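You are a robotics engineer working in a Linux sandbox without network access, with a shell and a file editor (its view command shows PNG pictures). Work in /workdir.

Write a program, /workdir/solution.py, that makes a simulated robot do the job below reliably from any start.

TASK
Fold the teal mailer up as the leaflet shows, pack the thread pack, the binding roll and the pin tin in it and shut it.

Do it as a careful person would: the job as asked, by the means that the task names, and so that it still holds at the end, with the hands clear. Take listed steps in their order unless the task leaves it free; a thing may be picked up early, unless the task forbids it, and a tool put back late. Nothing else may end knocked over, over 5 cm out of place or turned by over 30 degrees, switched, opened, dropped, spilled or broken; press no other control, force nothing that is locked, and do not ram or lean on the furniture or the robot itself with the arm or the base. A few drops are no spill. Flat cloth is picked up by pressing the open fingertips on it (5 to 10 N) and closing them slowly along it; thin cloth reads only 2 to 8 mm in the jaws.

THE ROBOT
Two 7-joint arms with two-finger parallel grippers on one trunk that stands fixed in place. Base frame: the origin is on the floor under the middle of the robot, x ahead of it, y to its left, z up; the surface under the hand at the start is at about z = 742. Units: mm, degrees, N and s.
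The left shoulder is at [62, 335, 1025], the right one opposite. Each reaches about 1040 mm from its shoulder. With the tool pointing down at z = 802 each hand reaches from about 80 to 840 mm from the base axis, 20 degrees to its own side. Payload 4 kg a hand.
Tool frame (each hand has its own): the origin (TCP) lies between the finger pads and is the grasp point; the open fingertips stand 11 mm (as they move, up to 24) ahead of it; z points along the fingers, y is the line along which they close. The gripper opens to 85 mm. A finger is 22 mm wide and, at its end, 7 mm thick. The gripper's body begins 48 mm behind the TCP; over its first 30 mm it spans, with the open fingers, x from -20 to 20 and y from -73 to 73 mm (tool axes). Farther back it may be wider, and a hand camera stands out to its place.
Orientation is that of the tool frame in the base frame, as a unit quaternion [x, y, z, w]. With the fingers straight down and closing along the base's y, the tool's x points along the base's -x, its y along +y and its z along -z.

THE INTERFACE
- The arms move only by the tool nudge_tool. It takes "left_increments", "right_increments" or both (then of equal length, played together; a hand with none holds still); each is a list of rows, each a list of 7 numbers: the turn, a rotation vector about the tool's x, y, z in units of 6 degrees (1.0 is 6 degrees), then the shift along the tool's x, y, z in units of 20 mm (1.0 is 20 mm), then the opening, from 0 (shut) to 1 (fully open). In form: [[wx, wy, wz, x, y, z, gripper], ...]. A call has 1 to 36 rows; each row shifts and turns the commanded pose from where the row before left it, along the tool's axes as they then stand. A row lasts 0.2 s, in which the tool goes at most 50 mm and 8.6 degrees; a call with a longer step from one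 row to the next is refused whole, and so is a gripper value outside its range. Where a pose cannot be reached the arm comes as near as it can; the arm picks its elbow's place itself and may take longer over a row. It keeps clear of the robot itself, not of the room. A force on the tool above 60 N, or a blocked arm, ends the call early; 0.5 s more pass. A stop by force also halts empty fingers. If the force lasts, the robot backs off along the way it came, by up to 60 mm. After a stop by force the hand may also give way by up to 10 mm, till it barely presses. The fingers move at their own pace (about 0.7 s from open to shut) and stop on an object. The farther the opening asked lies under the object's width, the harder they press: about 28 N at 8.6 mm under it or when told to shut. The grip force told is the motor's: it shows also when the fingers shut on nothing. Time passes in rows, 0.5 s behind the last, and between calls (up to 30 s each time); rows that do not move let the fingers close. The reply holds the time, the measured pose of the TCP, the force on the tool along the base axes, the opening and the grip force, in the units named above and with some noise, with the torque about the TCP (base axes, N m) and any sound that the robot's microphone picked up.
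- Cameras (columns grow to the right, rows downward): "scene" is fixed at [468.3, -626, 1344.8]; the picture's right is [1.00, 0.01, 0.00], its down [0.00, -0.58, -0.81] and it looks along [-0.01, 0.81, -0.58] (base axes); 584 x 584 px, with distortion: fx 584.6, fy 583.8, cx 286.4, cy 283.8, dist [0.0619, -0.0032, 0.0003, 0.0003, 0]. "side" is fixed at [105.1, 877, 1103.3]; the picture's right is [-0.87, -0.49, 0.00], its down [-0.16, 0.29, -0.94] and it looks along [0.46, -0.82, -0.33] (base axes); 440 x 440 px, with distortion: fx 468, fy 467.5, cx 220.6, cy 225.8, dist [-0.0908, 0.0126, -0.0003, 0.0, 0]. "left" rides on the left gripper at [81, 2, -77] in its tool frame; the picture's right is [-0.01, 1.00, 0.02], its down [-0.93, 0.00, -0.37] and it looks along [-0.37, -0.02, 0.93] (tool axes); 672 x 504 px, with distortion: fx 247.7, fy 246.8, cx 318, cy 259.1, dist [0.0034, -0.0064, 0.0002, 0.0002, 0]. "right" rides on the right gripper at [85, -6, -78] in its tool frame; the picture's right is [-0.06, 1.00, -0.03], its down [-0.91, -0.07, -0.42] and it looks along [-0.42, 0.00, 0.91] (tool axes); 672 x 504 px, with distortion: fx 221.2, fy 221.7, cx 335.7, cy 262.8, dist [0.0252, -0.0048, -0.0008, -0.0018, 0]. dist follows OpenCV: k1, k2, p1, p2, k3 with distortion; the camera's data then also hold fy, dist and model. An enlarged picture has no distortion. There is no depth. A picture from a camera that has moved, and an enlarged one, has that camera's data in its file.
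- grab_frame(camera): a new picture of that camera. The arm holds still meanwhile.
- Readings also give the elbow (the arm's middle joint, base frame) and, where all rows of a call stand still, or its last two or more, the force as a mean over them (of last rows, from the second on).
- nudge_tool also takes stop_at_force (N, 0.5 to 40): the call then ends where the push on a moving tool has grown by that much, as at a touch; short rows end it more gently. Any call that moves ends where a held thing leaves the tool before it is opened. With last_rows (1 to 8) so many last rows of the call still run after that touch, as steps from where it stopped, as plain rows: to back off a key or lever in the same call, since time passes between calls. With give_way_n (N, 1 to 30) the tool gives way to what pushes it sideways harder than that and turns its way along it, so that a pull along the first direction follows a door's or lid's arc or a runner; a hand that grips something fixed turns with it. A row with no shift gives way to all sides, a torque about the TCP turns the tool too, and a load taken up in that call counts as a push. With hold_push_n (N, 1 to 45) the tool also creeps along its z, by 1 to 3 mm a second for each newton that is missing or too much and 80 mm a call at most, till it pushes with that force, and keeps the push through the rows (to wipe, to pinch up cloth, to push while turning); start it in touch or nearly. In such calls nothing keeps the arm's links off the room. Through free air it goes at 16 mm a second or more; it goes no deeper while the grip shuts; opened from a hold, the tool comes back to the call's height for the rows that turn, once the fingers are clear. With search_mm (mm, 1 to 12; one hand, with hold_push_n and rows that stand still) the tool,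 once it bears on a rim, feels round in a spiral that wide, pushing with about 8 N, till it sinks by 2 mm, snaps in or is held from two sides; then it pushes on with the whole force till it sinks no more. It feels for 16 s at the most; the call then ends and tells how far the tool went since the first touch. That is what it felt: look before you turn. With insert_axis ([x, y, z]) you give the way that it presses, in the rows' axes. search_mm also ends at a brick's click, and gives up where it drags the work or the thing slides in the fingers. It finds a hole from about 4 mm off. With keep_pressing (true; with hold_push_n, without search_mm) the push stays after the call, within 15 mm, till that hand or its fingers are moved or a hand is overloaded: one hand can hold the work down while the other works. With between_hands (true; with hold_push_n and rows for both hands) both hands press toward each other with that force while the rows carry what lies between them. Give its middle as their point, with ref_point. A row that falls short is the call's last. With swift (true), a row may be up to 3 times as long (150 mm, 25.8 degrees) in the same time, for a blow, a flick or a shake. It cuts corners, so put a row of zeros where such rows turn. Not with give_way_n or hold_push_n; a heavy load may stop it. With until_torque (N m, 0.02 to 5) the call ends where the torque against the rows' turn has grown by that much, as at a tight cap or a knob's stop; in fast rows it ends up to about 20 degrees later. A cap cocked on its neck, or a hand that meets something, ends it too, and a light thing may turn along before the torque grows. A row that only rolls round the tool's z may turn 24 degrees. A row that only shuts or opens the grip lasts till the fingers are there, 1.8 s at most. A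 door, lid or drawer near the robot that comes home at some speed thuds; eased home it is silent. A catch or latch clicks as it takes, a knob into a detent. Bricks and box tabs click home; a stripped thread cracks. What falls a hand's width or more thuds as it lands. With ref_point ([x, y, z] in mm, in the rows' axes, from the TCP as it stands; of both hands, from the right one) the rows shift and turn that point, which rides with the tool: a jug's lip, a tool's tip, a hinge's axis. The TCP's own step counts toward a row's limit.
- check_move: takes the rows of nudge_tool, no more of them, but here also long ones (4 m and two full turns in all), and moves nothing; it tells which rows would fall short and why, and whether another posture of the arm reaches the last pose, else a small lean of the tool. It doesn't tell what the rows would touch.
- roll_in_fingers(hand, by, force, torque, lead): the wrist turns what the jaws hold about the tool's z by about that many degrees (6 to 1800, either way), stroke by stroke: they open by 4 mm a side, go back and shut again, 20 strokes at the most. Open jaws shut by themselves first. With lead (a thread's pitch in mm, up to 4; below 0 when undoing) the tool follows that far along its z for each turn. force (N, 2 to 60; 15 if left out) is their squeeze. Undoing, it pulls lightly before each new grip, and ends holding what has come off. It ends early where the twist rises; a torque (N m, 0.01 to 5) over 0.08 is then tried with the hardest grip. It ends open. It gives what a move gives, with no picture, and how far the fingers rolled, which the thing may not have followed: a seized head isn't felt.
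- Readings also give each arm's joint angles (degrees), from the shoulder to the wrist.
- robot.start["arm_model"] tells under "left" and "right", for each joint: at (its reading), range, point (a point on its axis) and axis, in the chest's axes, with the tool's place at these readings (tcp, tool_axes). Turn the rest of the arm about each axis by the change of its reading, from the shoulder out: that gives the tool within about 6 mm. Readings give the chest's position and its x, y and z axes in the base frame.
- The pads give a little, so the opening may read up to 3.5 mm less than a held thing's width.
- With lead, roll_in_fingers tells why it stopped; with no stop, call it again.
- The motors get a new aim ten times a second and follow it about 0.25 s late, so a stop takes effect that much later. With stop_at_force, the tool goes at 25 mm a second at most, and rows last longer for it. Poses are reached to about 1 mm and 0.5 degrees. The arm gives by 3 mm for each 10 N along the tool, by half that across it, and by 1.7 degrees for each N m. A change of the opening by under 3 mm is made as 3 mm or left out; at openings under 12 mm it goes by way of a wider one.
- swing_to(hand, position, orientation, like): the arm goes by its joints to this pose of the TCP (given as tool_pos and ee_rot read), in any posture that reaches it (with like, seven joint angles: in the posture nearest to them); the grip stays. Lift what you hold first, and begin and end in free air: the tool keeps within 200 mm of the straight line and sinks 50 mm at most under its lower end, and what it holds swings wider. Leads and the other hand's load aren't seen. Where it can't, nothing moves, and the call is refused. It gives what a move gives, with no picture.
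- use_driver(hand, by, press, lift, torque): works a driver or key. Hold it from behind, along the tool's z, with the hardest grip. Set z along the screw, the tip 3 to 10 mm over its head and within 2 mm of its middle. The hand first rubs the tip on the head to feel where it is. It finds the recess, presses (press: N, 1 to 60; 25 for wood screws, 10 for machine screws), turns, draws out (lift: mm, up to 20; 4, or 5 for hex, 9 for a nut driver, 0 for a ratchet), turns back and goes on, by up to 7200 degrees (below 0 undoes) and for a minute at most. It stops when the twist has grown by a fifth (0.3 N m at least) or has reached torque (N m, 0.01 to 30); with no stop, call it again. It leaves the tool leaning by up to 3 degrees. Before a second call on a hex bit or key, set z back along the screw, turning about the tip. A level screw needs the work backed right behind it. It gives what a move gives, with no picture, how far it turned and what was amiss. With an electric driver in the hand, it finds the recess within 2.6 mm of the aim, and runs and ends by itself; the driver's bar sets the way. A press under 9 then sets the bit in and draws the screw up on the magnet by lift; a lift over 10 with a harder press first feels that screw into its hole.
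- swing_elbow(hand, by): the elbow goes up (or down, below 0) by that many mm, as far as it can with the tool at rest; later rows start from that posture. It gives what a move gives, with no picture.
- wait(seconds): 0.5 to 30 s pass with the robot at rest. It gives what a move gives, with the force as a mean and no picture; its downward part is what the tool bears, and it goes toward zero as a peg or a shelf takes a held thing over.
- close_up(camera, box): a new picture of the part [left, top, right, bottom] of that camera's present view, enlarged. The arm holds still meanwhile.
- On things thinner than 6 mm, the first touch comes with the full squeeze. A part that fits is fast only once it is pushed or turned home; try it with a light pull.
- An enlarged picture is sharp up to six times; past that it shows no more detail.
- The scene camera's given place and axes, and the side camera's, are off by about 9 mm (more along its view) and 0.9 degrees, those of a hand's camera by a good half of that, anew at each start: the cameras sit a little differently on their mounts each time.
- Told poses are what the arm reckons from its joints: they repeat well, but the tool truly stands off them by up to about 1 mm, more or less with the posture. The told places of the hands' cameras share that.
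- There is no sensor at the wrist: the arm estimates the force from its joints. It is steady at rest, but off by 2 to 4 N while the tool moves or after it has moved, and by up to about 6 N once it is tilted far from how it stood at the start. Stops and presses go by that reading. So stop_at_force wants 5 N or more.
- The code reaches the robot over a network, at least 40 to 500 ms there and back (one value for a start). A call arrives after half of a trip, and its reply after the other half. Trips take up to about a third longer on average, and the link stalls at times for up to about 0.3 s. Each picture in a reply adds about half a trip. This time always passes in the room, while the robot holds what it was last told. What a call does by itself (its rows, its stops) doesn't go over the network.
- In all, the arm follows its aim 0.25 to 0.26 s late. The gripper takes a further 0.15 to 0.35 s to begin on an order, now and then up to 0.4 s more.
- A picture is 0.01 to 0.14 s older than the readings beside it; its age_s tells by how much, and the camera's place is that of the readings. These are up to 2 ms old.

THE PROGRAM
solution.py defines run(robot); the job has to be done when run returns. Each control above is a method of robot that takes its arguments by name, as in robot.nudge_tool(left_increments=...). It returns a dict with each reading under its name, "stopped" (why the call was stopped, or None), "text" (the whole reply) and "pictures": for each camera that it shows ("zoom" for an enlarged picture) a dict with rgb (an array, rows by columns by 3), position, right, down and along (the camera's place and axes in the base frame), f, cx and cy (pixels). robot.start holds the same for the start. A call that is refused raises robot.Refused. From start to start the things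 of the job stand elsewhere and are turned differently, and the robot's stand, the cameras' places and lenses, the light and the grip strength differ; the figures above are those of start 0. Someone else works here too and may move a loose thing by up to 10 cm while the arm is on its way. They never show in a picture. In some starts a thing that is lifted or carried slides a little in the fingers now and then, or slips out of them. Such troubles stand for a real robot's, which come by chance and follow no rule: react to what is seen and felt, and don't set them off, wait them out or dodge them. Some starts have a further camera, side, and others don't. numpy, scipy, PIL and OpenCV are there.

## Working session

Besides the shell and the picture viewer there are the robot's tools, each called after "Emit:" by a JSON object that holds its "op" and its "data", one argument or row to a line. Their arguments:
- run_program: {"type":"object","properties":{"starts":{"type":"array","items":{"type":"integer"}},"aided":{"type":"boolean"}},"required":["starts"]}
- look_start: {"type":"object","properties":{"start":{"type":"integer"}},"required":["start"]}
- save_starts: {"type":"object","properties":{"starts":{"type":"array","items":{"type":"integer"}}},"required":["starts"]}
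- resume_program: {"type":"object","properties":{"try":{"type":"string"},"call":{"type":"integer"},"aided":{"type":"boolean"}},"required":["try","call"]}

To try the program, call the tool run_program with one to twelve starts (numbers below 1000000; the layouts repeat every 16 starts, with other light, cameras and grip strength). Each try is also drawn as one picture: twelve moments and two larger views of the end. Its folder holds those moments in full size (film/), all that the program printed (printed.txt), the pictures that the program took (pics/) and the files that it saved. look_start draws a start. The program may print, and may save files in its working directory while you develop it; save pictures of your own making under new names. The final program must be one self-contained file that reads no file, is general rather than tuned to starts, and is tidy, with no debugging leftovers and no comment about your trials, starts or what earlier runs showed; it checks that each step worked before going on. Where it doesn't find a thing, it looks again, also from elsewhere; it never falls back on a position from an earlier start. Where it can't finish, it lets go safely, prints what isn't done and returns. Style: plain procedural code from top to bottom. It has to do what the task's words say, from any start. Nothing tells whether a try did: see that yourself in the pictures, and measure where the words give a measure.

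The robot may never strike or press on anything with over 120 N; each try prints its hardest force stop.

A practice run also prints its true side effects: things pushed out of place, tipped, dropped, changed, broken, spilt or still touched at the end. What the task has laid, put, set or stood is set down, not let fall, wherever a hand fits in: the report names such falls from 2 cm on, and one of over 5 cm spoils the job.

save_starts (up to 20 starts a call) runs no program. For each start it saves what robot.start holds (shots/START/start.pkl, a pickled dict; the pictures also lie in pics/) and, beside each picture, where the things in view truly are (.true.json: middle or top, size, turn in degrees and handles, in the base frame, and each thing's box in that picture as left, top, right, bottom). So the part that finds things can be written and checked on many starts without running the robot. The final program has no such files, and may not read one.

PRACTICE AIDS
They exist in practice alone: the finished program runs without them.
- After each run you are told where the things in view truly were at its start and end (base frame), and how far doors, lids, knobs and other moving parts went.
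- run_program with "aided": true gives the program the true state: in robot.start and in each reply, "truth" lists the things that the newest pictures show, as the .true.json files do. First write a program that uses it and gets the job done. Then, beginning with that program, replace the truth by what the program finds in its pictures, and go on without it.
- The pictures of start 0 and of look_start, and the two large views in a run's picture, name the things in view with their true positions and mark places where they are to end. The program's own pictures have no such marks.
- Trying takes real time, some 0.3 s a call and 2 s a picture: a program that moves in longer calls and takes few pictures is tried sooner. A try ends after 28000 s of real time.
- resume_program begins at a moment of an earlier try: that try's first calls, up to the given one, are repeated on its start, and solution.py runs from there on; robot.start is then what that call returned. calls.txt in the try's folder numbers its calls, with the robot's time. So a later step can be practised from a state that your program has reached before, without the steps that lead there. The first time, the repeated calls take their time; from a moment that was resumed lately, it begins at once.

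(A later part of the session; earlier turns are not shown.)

Emit:
{"op": "run_program", "data": {
  "starts": [9],
  "aided": true
}}

```text
start 9: the program crashed; ended at 35 s after 14 calls; force stops 0; side effects: kit is still touched; picture: runs/012_start9/film.png
truly, at the start (base frame, mm): teal mailer middle [437.0, 127.0, 735.0], turned -90.0 degrees; thread pack middle [554.0, -288.0, 750.0], turned -147.0 degrees; teal mailer inside top [441.0, 127.0, 737.0], turned -90.0 degrees; binding roll middle [571.0, -364.0, 752.0], turned -133.0 degrees; pin tin middle [522.0, -218.0, 748.0], turned -62.0 degrees; teal mailer back wall middle [526.0, 128.0, 735.0], turned to -0.0 degrees (shut 90.0, open 0.0); teal mailer right back ear middle [524.0, 7.0, 735.0], turned to 0.0 degrees (shut 90.0, open 0.0); order tray middle [567.0, -289.0, 740.0], turned -164.0 degrees; teal mailer lid middle [612.0, 128.0, 735.0], turned to -0.0 degrees (shut 90.0, open 0.0); teal mailer right lid wing middle [614.0, 19.0, 735.0], turned to 0.0 degrees (shut 90.0, open 0.0); teal mailer right outer wall middle [437.0, -1.0, 735.0], turned to -0.0 degrees (shut 90.0, open 0.0); teal mailer right wall top middle [437.0, -34.0, 735.0], turned to 0.0 degrees (shut 90.0, open 0.0); teal mailer tuck flap middle [696.0, 128.0, 735.0], turned to -0.0 degrees (shut 90.0, open 0.0); teal mailer left back ear middle [524.0, 249.0, 735.0], turned to 0.0 degrees (shut 90.0, open 0.0); teal mailer right inner wall middle [437.0, -66.0, 735.0], turned to 0.0 degrees (shut 90.0, open 0.0); teal mailer left lid wing middle [613.0, 237.0, 735.0], turned to 0.0 degrees (shut 90.0, open 0.0)
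truly, at the end (base frame, mm): teal mailer middle [431.0, 129.0, 735.0], turned -90.0 degrees; thread pack middle [554.0, -288.0, 750.0], turned -147.0 degrees; teal mailer inside top [435.0, 129.0, 737.0], turned -90.0 degrees; binding roll middle [571.0, -364.0, 752.0], turned -133.0 degrees; pin tin middle [522.0, -218.0, 748.0], turned -62.0 degrees; teal mailer tuck flap middle [683.0, 130.0, 761.0], turned to 36.6 degrees (shut 90.0, open 0.0); teal mailer right outer wall middle [431.0, 1.0, 735.0], turned to 0.1 degrees (shut 90.0, open 0.0); teal mailer lid middle [606.0, 130.0, 739.0], turned to 4.2 degrees (shut 90.0, open 0.0); teal mailer back wall middle [519.0, 129.0, 735.0], turned to -0.0 degrees (shut 90.0, open 0.0); teal mailer right wall top middle [431.0, -32.0, 735.0], turned to -0.0 degrees (shut 90.0, open 0.0); teal mailer right back ear middle [518.0, 8.0, 735.0], turned to 0.1 degrees (shut 90.0, open 0.0); teal mailer front wall middle [342.0, 128.0, 735.0], turned to 0.0 degrees (shut 90.0, open 0.0); teal mailer right front ear middle [344.0, 7.0, 735.0], turned to 0.1 degrees (shut 90.0, open 0.0); teal mailer left lid wing middle [606.0, 238.0, 740.0], turned to 0.0 degrees (shut 90.0, open 0.0); teal mailer right lid wing middle [608.0, 21.0, 740.0], turned to 0.0 degrees (shut 90.0, open 0.0); teal mailer right inner wall middle [431.0, -64.0, 735.0], turned to -0.0 degrees (shut 90.0, open 0.0)
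truly, parts that move: teal mailer back wall turns from 90 (shut) to 0 (open) degrees: -0 at the start, -0 to 0.2 on the way, -0 at the end; teal mailer right back ear turns from 90 (shut) to 0 (open) degrees: 0 at the start, 0 to 0.1 on the way, 0.1 at the end; teal mailer lid turns from 90 (shut) to 0 (open) degrees: -0 at the start, -0 to 11.4 on the way, 4.2 at the end; teal mailer right lid wing turns from 90 (shut) to 0 (open) degrees: 0 at the start, 0 to 0 on the way, 0 at the end; teal mailer right outer wall turns from 90 (shut) to 0 (open) degrees: -0 at the start, -0 to 0.1 on the way, 0.1 at the end; teal mailer right wall top turns from 90 (shut) to 0 (open) degrees: 0 at the start, 0 to 0 on the way, -0 at the end; teal mailer tuck flap turns from 90 (shut) to 0 (open) degrees: -0 at the start, -0 to 36.6 on the way, 36.6 at the end; teal mailer left back ear turns from 90 (shut) to 0 (open) degrees: 0 at the start, 0 to 0 on the way, 0 at the end
swing right [ 0.2 -0.4 -0.3] [-29.7, 45.8, -76.5, 107.6, 12.5, 31.6, 51.0] None
swing left [-0.4  0.2 -0.1] [5.8, 7.4, -13.5, 108.9, 2.0, 63.8, 70.1] None
hold t14 r[  0.1 -50.    9.6] f[-6.2 -6.8 29.7] w86 |  | 437 128 735 -90 0
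push t19 l[-73.1  30.7   2. ] f[-11.3  -2.2   6. ] w86 |  | 439 128 735 -90 0
lifted t21 l[-45.8  29.5  44.9] f[0.  0.  0.1] w85 |  | 440 128 735 -91 0
front t23 l[-46.6  90.  104.6] f[-0.9 -1.2 -0.4] w85 |  | 440 128 735 -91 0
push t30 l[240.8   2.6   5.1] f[ 9.9 -1.6 -1.5] w86 |  | 438 128 735 -90 0
   off left [11.8  4.2  7. ] 2.1 [11.6, 61.0, -16.2, 55.1, 14.6, 67.5, 64.1]
lifted t33 l[224.3   4.4  48.3] f[17.4  1.1  4.3] w86 | lid=11 tk=15 | 431 129 735 -90 0
 t34 l[224.    4.4  48.7] f[16.8  1.2  4.5] w86 | lid=11 tk=16 | 431 129 735 -90 0
Traceback (most recent call last):
  File "solution.py", line 199, in run
    P=lift_edge('left',A(232.5,0,0),out,53,90,60);rep('',1);zoom('side',300)
                                                            ~~~~^^^^^^^^^^^^
  File "solution.py", line 90, in zoom
    if hasattr(S.r,'snap'):return S.r.snap()
                                  ~~~~~~~~^^
Refused: no such method
```

```bash
cd /workdir; ./last zoom 3 440
```

```text
/workdir/runs/012_start9
```

View /workdir/pics/a.jpg

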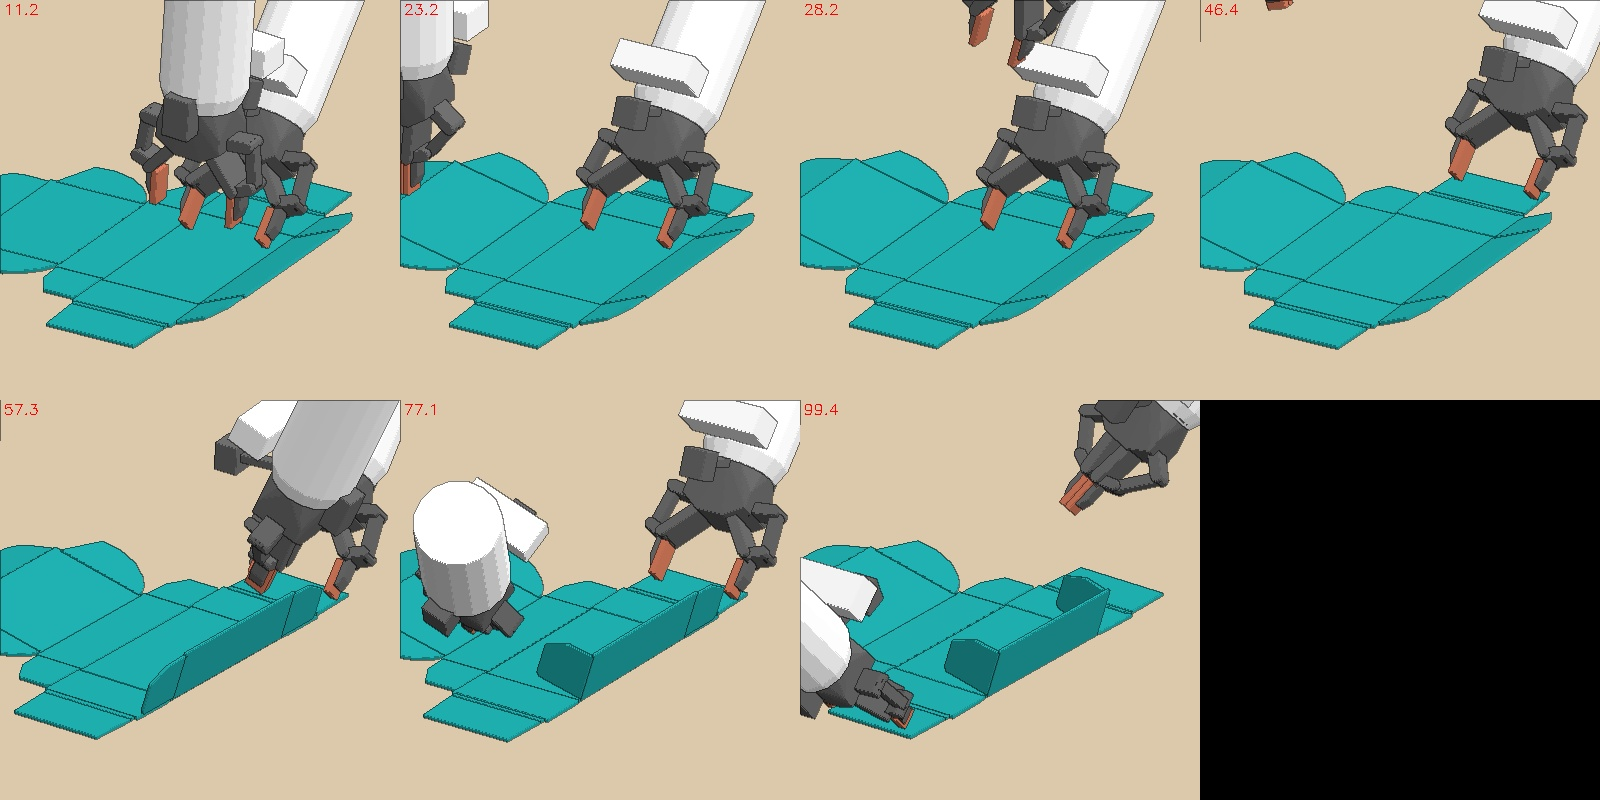

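```bash
cd /workdir && ls && cat lib.py
```

```text
__pycache__
cam.py
e1.py
last
lib.py
loc
mk
pics
runs
shots
sim.py
solution.py
st.py
start0
states
tr.py
import numpy as np, time, cv2
from scipy.spatial.transform import Rotation as Rot
np.set_printoptions(precision=1,suppress=True,linewidth=200)
A=lambda *a: np.array(a,float)
unit=lambda v: np.asarray(v,float)/np.linalg.norm(v)
class S: pass
import builtins
def print(*a):
    if hasattr(getattr(S,'r',0),'snap'):return builtins.print(*a)
    with open('log.txt','a') as f: builtins.print(*a,file=f)
def init(robot):
    S.r=robot;S.st={};S.T={};S.age={};upd(robot.start)
    if 'left_tool_pos' not in S.st: upd(robot.wait(seconds=0.5))
    S.cmd={h:meas(h) for h in ('left','right')}
    S.g={h:min(1,max(0,round(S.st[h+'_width']/85,2))) for h in ('left','right')}
def upd(r):
    S.st.update({k:v for k,v in r.items() if k not in('truth','pictures')})
    for k in S.age:S.age[k]+=('clock' in r and not getattr(S,'still',0))
    for t in r.get('truth',[]): S.T[t['name']]=t;S.age[t['name']]=0
    return r
def meas(h): return np.array(S.st[h+'_tool_pos'],float),Rot.from_quat(S.st[h+'_ee_rot'])
def frame():
    t=S.T['teal mailer'];S.c=A(*t['centre'][:2],t['foot_top_z'][0])
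    ang=[]
    for n,q in S.T.items():
        if 'axis' in q and S.age[n]==0 and abs(q['axis'][2])<0.02 and 'wall' in n: ang.append((np.degrees(np.arctan2(q['axis'][1],q['axis'][0]))-t['yaw']+45)%90-45)
    S.yaw=t['yaw']+90+(np.mean(ang) if ang else 0)
    S.M=Rot.from_euler('z',S.yaw,degrees=True)
    if hasattr(S,'z0'): S.c[2]=S.z0
def ori(z,x):
    z=unit(z);x=unit(A(*x)-z*(z@x));return Rot.from_matrix(np.c_[x,np.cross(z,x),z])
def lean(du,dv,spin=0):
    "hand leans toward +u by du, +v by dv degrees; spin about own axis (0: camera toward -u)"
    b=unit([np.tan(np.radians(du)),np.tan(np.radians(dv)),1]);ax=np.cross([0,0,1],b);n=np.linalg.norm(ax)
    T=Rot.from_rotvec(ax/n*np.arcsin(n)) if n>1e-9 else Rot.identity()
    return T*Rot.from_euler('z',spin,degrees=True)*Rot.from_quat([0,1,0,0])
def ahead(g): return np.sqrt(57.5**2-(37-42.5*(1-g))**2)-33
def tip(p,R,g=0,off=(0,0,0)):
    "mailer frame pose of finger tip (+tool offset) -> base TCP waypoint"
    Rb=S.M*R;return (S.c+S.M.apply(p)-Rb.apply(A(0,0,ahead(g))+off),Rb,g)
def loc(h):
    p,R=meas(h);return S.M.inv().apply(p+R.apply([0,0,ahead(S.st[h+'_width']/85)])-S.c)
def play(step=35,rstep=8,rel='cmd',**kw):
    paths={h:kw.pop(h) for h in('left','right') if h in kw}
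    S.moved=list(paths)
    rows={h:[] for h in paths};ends={h:[] for h in paths}
    cur={h:(S.cmd[h] if rel=='cmd' else meas(h))+(S.g[h],) for h in paths}
    for i in range(len(next(iter(paths.values())))):
        n=1
        for h in paths:
            p,R,g=paths[h][i];p0,R0,_=cur[h]
            n=max(n,np.linalg.norm(p-p0)/step,np.degrees((R0.inv()*R).magnitude())/rstep)
        n=int(np.ceil(n))
        for h in paths:
            p,R,g=paths[h][i];p0,R0,g0=cur[h];rv=(R0.inv()*R).as_rotvec();Rc=R0
            for k in range(n):
                rows[h].append([float(x) for x in list(np.degrees(rv)/n/6)+list(Rc.inv().apply((p-p0)/n)/20)+[g0+(g-g0)*(k+1)/n]])
                Rc=Rc*Rot.from_rotvec(rv/n);ends[h].append((p0+(p-p0)*(k+1)/n,Rc))
            cur[h]=(p,R,g)
    N=len(rows[h])
    for a in range(0,N,36):
        r=upd(S.r.nudge_tool(**{h+'_increments':rows[h][a:a+36] for h in rows},**kw))
        for h in rows:
            S.cmd[h]=ends[h][min(N,a+36)-1];S.g[h]=rows[h][min(N,a+36)-1][6]
        extra=[l for l in r['text'].split('\n') if not l.startswith(('clock','left_','right_','chest','left joints','right joints'))]
        if extra: print('   !',[e[:50] if 'as was asked' in e else e for e in extra])
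        if r['stopped'] or 'out of reach' in r['text']:
            for h in rows:S.cmd[h]=meas(h)
            break
        for h in rows:
            e=meas(h)[0]-S.cmd[h][0];ea=np.degrees((meas(h)[1].inv()*S.cmd[h][1]).magnitude())
            if np.linalg.norm(e)>4+np.linalg.norm(S.st[h+'_contact_force'])*0.6 or ea>2: print('   off',h,e,round(ea,1),S.st[h+'_joint angles'])
    return r
SH={'front wall':'F','back wall':'B','left front ear':'lfe','right front ear':'rfe','left back ear':'lbe','right back ear':'rbe','left outer wall':'lo','left wall top':'lt','left inner wall':'li','right outer wall':'ro','right wall top':'rt','right inner wall':'ri','lid':'lid','left lid wing':'lw','right lid wing':'rw','tuck flap':'tk'}
def rep(tag='',full=False):
    if full:
        S.still=1;upd(S.r.wait(seconds=0.5));S.still=0
    s=' '.join(f"{k}={S.T['teal mailer '+n]['now']:.0f}{'?' if S.age['teal mailer '+n] else ''}" for n,k in SH.items() if 'teal mailer '+n in S.T and abs(S.T['teal mailer '+n]['now'])>1.6)
    t=S.T.get('teal mailer',{})
    print(tag,f"t{S.st['clock']:.0f}",' '.join(f"{h[0]}{loc(h)} f{S.M.inv().apply(S.st[h+'_contact_force'])} w{S.st[h+'_width']:.0f}" for h in getattr(S,'moved',('left','right'))),'|',s,'|',*[round(x) for x in t.get('centre',[])+[t.get('yaw',0),t.get('tilt',0)]])
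def pic(c): return upd(S.r.grab_frame(camera=c))['pictures'][c]
def project(p,X):
    d=np.asarray(X,float)-p['position']
    z=d@p['along'];x=d@p['right']/z;y=d@p['down']/z
    if 'dist' in p:
        k1,k2,p1,p2,k3=p['dist'];r=x*x+y*y;s=1+k1*r+k2*r*r+k3*r**3
        x,y=x*s+2*p1*x*y+p2*(r+2*x*x),y*s+p1*(r+2*y*y)+2*p2*x*y
    return np.stack([p['cx']+p['f']*x,p['cy']+p.get('fy',p['f'])*y],-1)
def zoom(c='scene',r=200):
    if hasattr(S.r,'snap'):return S.r.snap()
    if not hasattr(S,'cams'):S.cams=dict(S.r.start.get('pictures',{}))
    if c not in S.cams:S.cams[c]=pic(c)
    p=S.cams[c];X=S.c+[0,0,70];x,y=project(p,X);k=r*p['f']/np.linalg.norm(X-p['position']);H,W=p['rgb'].shape[:2]
    upd(S.r.close_up(camera=c,box=[int(max(0,x-k)),int(max(0,y-k)),int(min(W,x+k)),int(min(H,y+k))]))
cs=lambda a:np.cos(np.radians(a));sn=lambda a:np.sin(np.radians(a))

def swing(h,wp,like=None):
    kw={} if like is None else {'like':[float(x) for x in like]}
    r=upd(S.r.swing_to(hand=h,position=[float(x) for x in wp[0]],orientation=[float(x) for x in wp[1].as_quat()],**kw));S.cmd[h]=wp[:2]
    print('swing',h,meas(h)[0]-wp[0],S.st[h+'_joint angles'],r['stopped'])
def shift(h,d,g=None): return (S.cmd[h][0]+S.M.apply(d),S.cmd[h][1],S.g[h] if g is None else g)
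def ang(k):
    n=[a for a,b in SH.items() if b==k][0];return S.T.get('teal mailer '+n,{}).get('now',0)
```

```bash
cd /workdir && cat st.py && cat e1.py && cat mk last loc
```

```text
OTHER={'left':'right','right':'left'};SG={'left':1,'right':-1}
def support(R,n,hx=11,hy=7):
    t=R.inv().apply(n);return abs(t[0])*hx+abs(t[1])*hy
def hold(h,p,R,g=1,press=15,via=120):
    p=A(p[0],p[1],2.7+support(R,A(0,0,1)))
    z=R.apply([0,0,1]);lat=A(z[0],z[1],0)*-z[2]*(0 if hasattr(S.r,'snap') else 0.33)
    play(**{h:[tip(p+[0,0,via],R,g),tip(p+[0,0,10],R,g)]})
    play(**{h:[tip(p,R,g),tip(p+press*(lat-[0,0,1]),R,g)]},step=5);rep('hold')
def unhold(h,up=120):
    play(**{h:[(meas(h)[0],S.cmd[h][1],S.g[h]),(meas(h)[0]+[0,0,8],S.cmd[h][1],S.g[h]),(meas(h)[0]+[0,0,up],S.cmd[h][1],S.g[h])]})
def padR(out,spin): return lean(4*out[0],4*out[1],spin)
def pad(p,R,out,g=1): return tip(p,R,g,A(0,42.5*g,0)*np.sign(R.apply([0,1,0])@out))
def lift_edge(h,hinge,out,L,spin,to,push=9):
    R=padR(out,spin);P=lambda r,z:pad(hinge+out*r+[0,0,z],R,out)
    play(**{h:[P(L+8,80),P(L+8,12)]})
    play(**{h:[P(L+8,4),P(L+7,-1.5),P(L+1,-1.5),P(L-push/2,-1.5),P(L-push,-1.5)]});rep('push')
    aa=[4,8,12,16,22,30]+list(np.linspace(30,to,int(np.ceil((to-30)/10))+1)[1:])
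    play(**{h:[P((L-push)*cs(a),(L-push)*sn(a)) for a in aa]});rep('lifted')
    return P
def stA():
    swing('right',tip(A(0,-120,250),lean(0,-45,-90),1),[-30,40,0,90,0,50,-40])
    swing('left',tip(A(-60,100,250),lean(0,0,90),1),[20,20,0,90,0,70,70])
    hold('right',(0,-50),lean(0,-45,-90))
def stB():
    frame()
    P=lift_edge('left',A(-59,30,0),A(-1,0,0),59.5,90,55)
    play(left=[P(40,55),P(50,75),shift('left',[0,60,60])]);rep('front')
def stC():
    frame();out=A(1,0,0)
    play(left=[shift('left',[0,60,0]),shift('left',[200,60,0])])
    P=lift_edge('left',A(232.5,0,0),out,53,90,80)
    R=lean(0,0,90);g=45/85
    play(left=[P(12,60),P(25,70),pad(A(285,0,50),R,out,g),pad(A(285,0,18),R,out,g),pad(A(270,0,20),R,out,g),pad(A(255,0,27),R,out,g),pad(A(245,0,28),R,out,g)]);rep('tuck up')
    play(left=[tip(A(232.5,0,26),R,25/85)]*2+[tip(A(232.5,0,26),R,0)]*3);rep('grasp')
def stD():
    R=lambda a:lean(-np.interp(a,[0,60,110],[0,0,15]),0,90)
    play(left=[tip(A(59+175*cs(a),0,1.3+175*sn(a))+R(a).apply([0,0,-25]),R(a),0) for a in range(10,111,10)]);rep('up',1)
    play(left=[shift('left',[0,0,0],0.5)]*2+[shift('left',[10,0,50],0.5)]);rep('released',1)
def stE(peak=155):
    unhold('right',40);hold('right',(0,-192),lean(0,-45,-90),via=40,press=12);frame()
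    wall('left',1,peak,60)
def wall(h,e,peak,a0,r=46,v=0):
    "e=1 back wall, -1 front wall"
    def W(a,r=r,dz=0):
        R=lean(np.interp(a,[90,125],[18,0]),0,180) if e>0 else lean(-25,0,180)
        n=A(-e*sn(a),0,cs(a))
        return tip(A(e*(59+r*cs(a)),v,1.35+r*sn(a)+dz)-n*(1.35+support(R,n)),R,0)
    if e>0:
        R=lean(18,0,180);play(**{h:[tip(A(120,v,270),R,0),tip(A(215,v,220),R,0),tip(A(190,v,45),R,0),tip(A(110,v,40),R,0)]});rep('behind')
    else:
        play(**{h:[W(20,70,200),W(20,70,0),W(20,70,-10)]});rep('behind')
    play(**{h:[W(a) for a in np.linspace(a0,peak,11)]});rep('peak',1)
    play(**{h:[W(a) for a in np.linspace(peak,70,7)]});rep('rest',1)
    play(**{h:[shift(h,[60*e,0,0]),shift(h,[60*e,0,220])] if e>0 else [shift(h,[0,0,80])]});rep('rest',1)
def stF(peak=155):
    wall('left',-1,peak,30,v=30)
def ear(h,e,peak=160,r=40,z=17):
    s=SG[h];R=lean(-e*30,s*42,90*s)
    def W(a,dz=0):
        d=A(-e*sn(a),s*cs(a),0);n=A(-e*cs(a),-s*sn(a),0)
        return tip(A(e*59,s*94.6,z+dz)+d*r-n*(1.35+support(R,n)),R,0)
    far=lambda zz:tip(A(e*85,s*175,zz),R,0)
    play(**{h:[far(100),far(z+10),W(-20)]});rep('ear0')
    play(**{h:[W(a) for a in np.linspace(0,peak,13)]});rep('peak')
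    play(**{h:[W(a) for a in np.linspace(peak,60,7)]+[tip(A(e*10,s*150,60),R,0),tip(A(e*10,s*175,100),R,0)]});rep('rest',1)
def stG():
    frame();ear('left',-1);ear('left',1)
def stH():
    hold('left',(0,192),lean(0,45,90),via=60,press=10);unhold('right',100);frame();ear('right',-1);ear('right',1)
def side1(h):
    s=SG[h];frame();out=A(0,s,0)
    P=lift_edge(h,A(0,s*160.5,0),out,60.5,180 if s>0 else 0,90)
    play(**{h:[P(2,66),P(15,80),P(100,70)]});rep('side',1)
def side2(h):
    s=SG[h];out=A(0,s,0);g=36/85;R=lean(-22,0,180) if s>0 else lean(-8,0,0)
    I=lambda v,z,g=g:pad(A(-5,s*v,z),R,-out,g)
    play(**{h:[I(232,60),I(232,18)]});rep('out')
    play(**{h:[I(v,z) for v,z in((218,18),(205,35),(185,55),(160,72),(135,81),(110,83),(90,80),(74,73),(65,64))]});rep('over')
    play(**{h:[I(65,z) for z in(55,45,35,25,20)]});rep('down')
def side3(h):
    s=SG[h];R=lean(-22,0,180) if s>0 else lean(-8,0,0)
    for w in(27,18,12,0):
        play(**{h:[tip(A(-5,s*(99.5-max(w,10)/2),20),R,S.g[h]),tip(A(-5,s*(99.5-max(w,10)/2),20),R,w/85)]});rep(w)
def stI():
    unhold('left',100);hold('left',(0,-5),lean(-5,30,90),g=0)
    play(right=[tip(A(0,-200,150),lean(0,0,0),1)])
    side1('right')
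def stJ():
    side2('right');side3('right')
def stK():
    unhold('left',100);play(left=[tip(A(-20,190,120),lean(0,0,90),1),tip(A(0,190,120),lean(0,0,180),1)]);side1('left');side2('left');side3('left')
def run(robot):
    init(robot);frame()
    stA();stB();frame();out=A(1,0,0)
    play(left=[shift('left',[0,60,0]),shift('left',[200,60,0])])
    P=lift_edge('left',A(232.5,0,0),out,53,90,60);rep('',1);zoom('side',300)
    play(left=[P(40,60),P(60,120)]);rep('',1)
    play(left=[tip(A(0,190,120),lean(0,0,180),1)]);frame()
    P=lift_edge('left',A(0,160.5,0),A(0,1,0),60.5,180,40);rep('',1);zoom('side',300)
    play(left=[P(55,40),P(70,120)]);rep('',1)
    unhold('right',60);hold('right',(35,-20),lean(10,-40,-90),g=0,via=60);frame()
    for pk in (140,152,165):
        wall('left',-1,pk,30 if pk==140 else 60,v=30)
    zoom('side')
#!/bin/bash
cat lib.py "$@" > solution.py; python3 -m py_compile solution.py
#!/usr/bin/env python3
# prints last run's output, makes pics/a.jpg of its pictures. usage: last [pattern] [cols] [size]
import sys,glob,os,cv2,numpy as np
d=os.environ.get('D') or sorted(glob.glob('/workdir/runs/*'),key=lambda s:int(os.path.basename(s).split('_')[0]))[-1];print(d)
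if not os.environ.get('Q'):[print(open(x).read()[-9000:]) for x in glob.glob(d+'/**/log.txt',recursive=True)]
pat=sys.argv[1] if len(sys.argv)>1 else '';cols=int(sys.argv[2]) if len(sys.argv)>2 else 3;sz=int(sys.argv[3]) if len(sys.argv)>3 else 450
f=[x for x in sorted(glob.glob(d+f'/pics/*{pat}*.png')) if not os.path.basename(x).startswith('000')]
if os.environ.get('SL'): f=eval('f['+os.environ['SL']+']')
ims=[]
for x in f:
    im=cv2.imread(x);k=sz/max(im.shape[:2]);im=cv2.resize(im,None,fx=k,fy=k,interpolation=cv2.INTER_AREA);im=(255*(im/255)**0.75).astype(np.uint8);cv2.putText(im,os.path.basename(x)[:-4],(3,14),0,0.5,(0,0,255),1);ims.append(im)
if ims:
    H=max(i.shape[0] for i in ims);cols=min(cols,len(ims));out=np.zeros((-(-len(ims)//cols)*H,cols*sz,3),np.uint8)
    for i,im in enumerate(ims):out[i//cols*H:i//cols*H+im.shape[0],i%cols*sz:i%cols*sz+im.shape[1]]=im
    cv2.imwrite('/workdir/pics/a.jpg',out)
#!/usr/bin/env python3
# loc FROM 'code' [SAVEAS]
import sys,pickle,os
from sim import Sim
import sim
exec(open('lib.py').read());exec(open('st.py').read())
os.makedirs('states',exist_ok=True)
r=Sim(state=None if sys.argv[1]=='-' else pickle.load(open('states/'+sys.argv[1],'rb')),**eval('dict('+os.environ.get('P','')+')'))
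init(r);frame();S.cmd={h:tuple(v[:2]) for h,v in r.cmd.items()};S.g={h:v[2] for h,v in r.cmd.items()}
def save(n):pickle.dump(r.state(),open('states/'+n,'wb'))
exec(sys.argv[2]);r.save()
```

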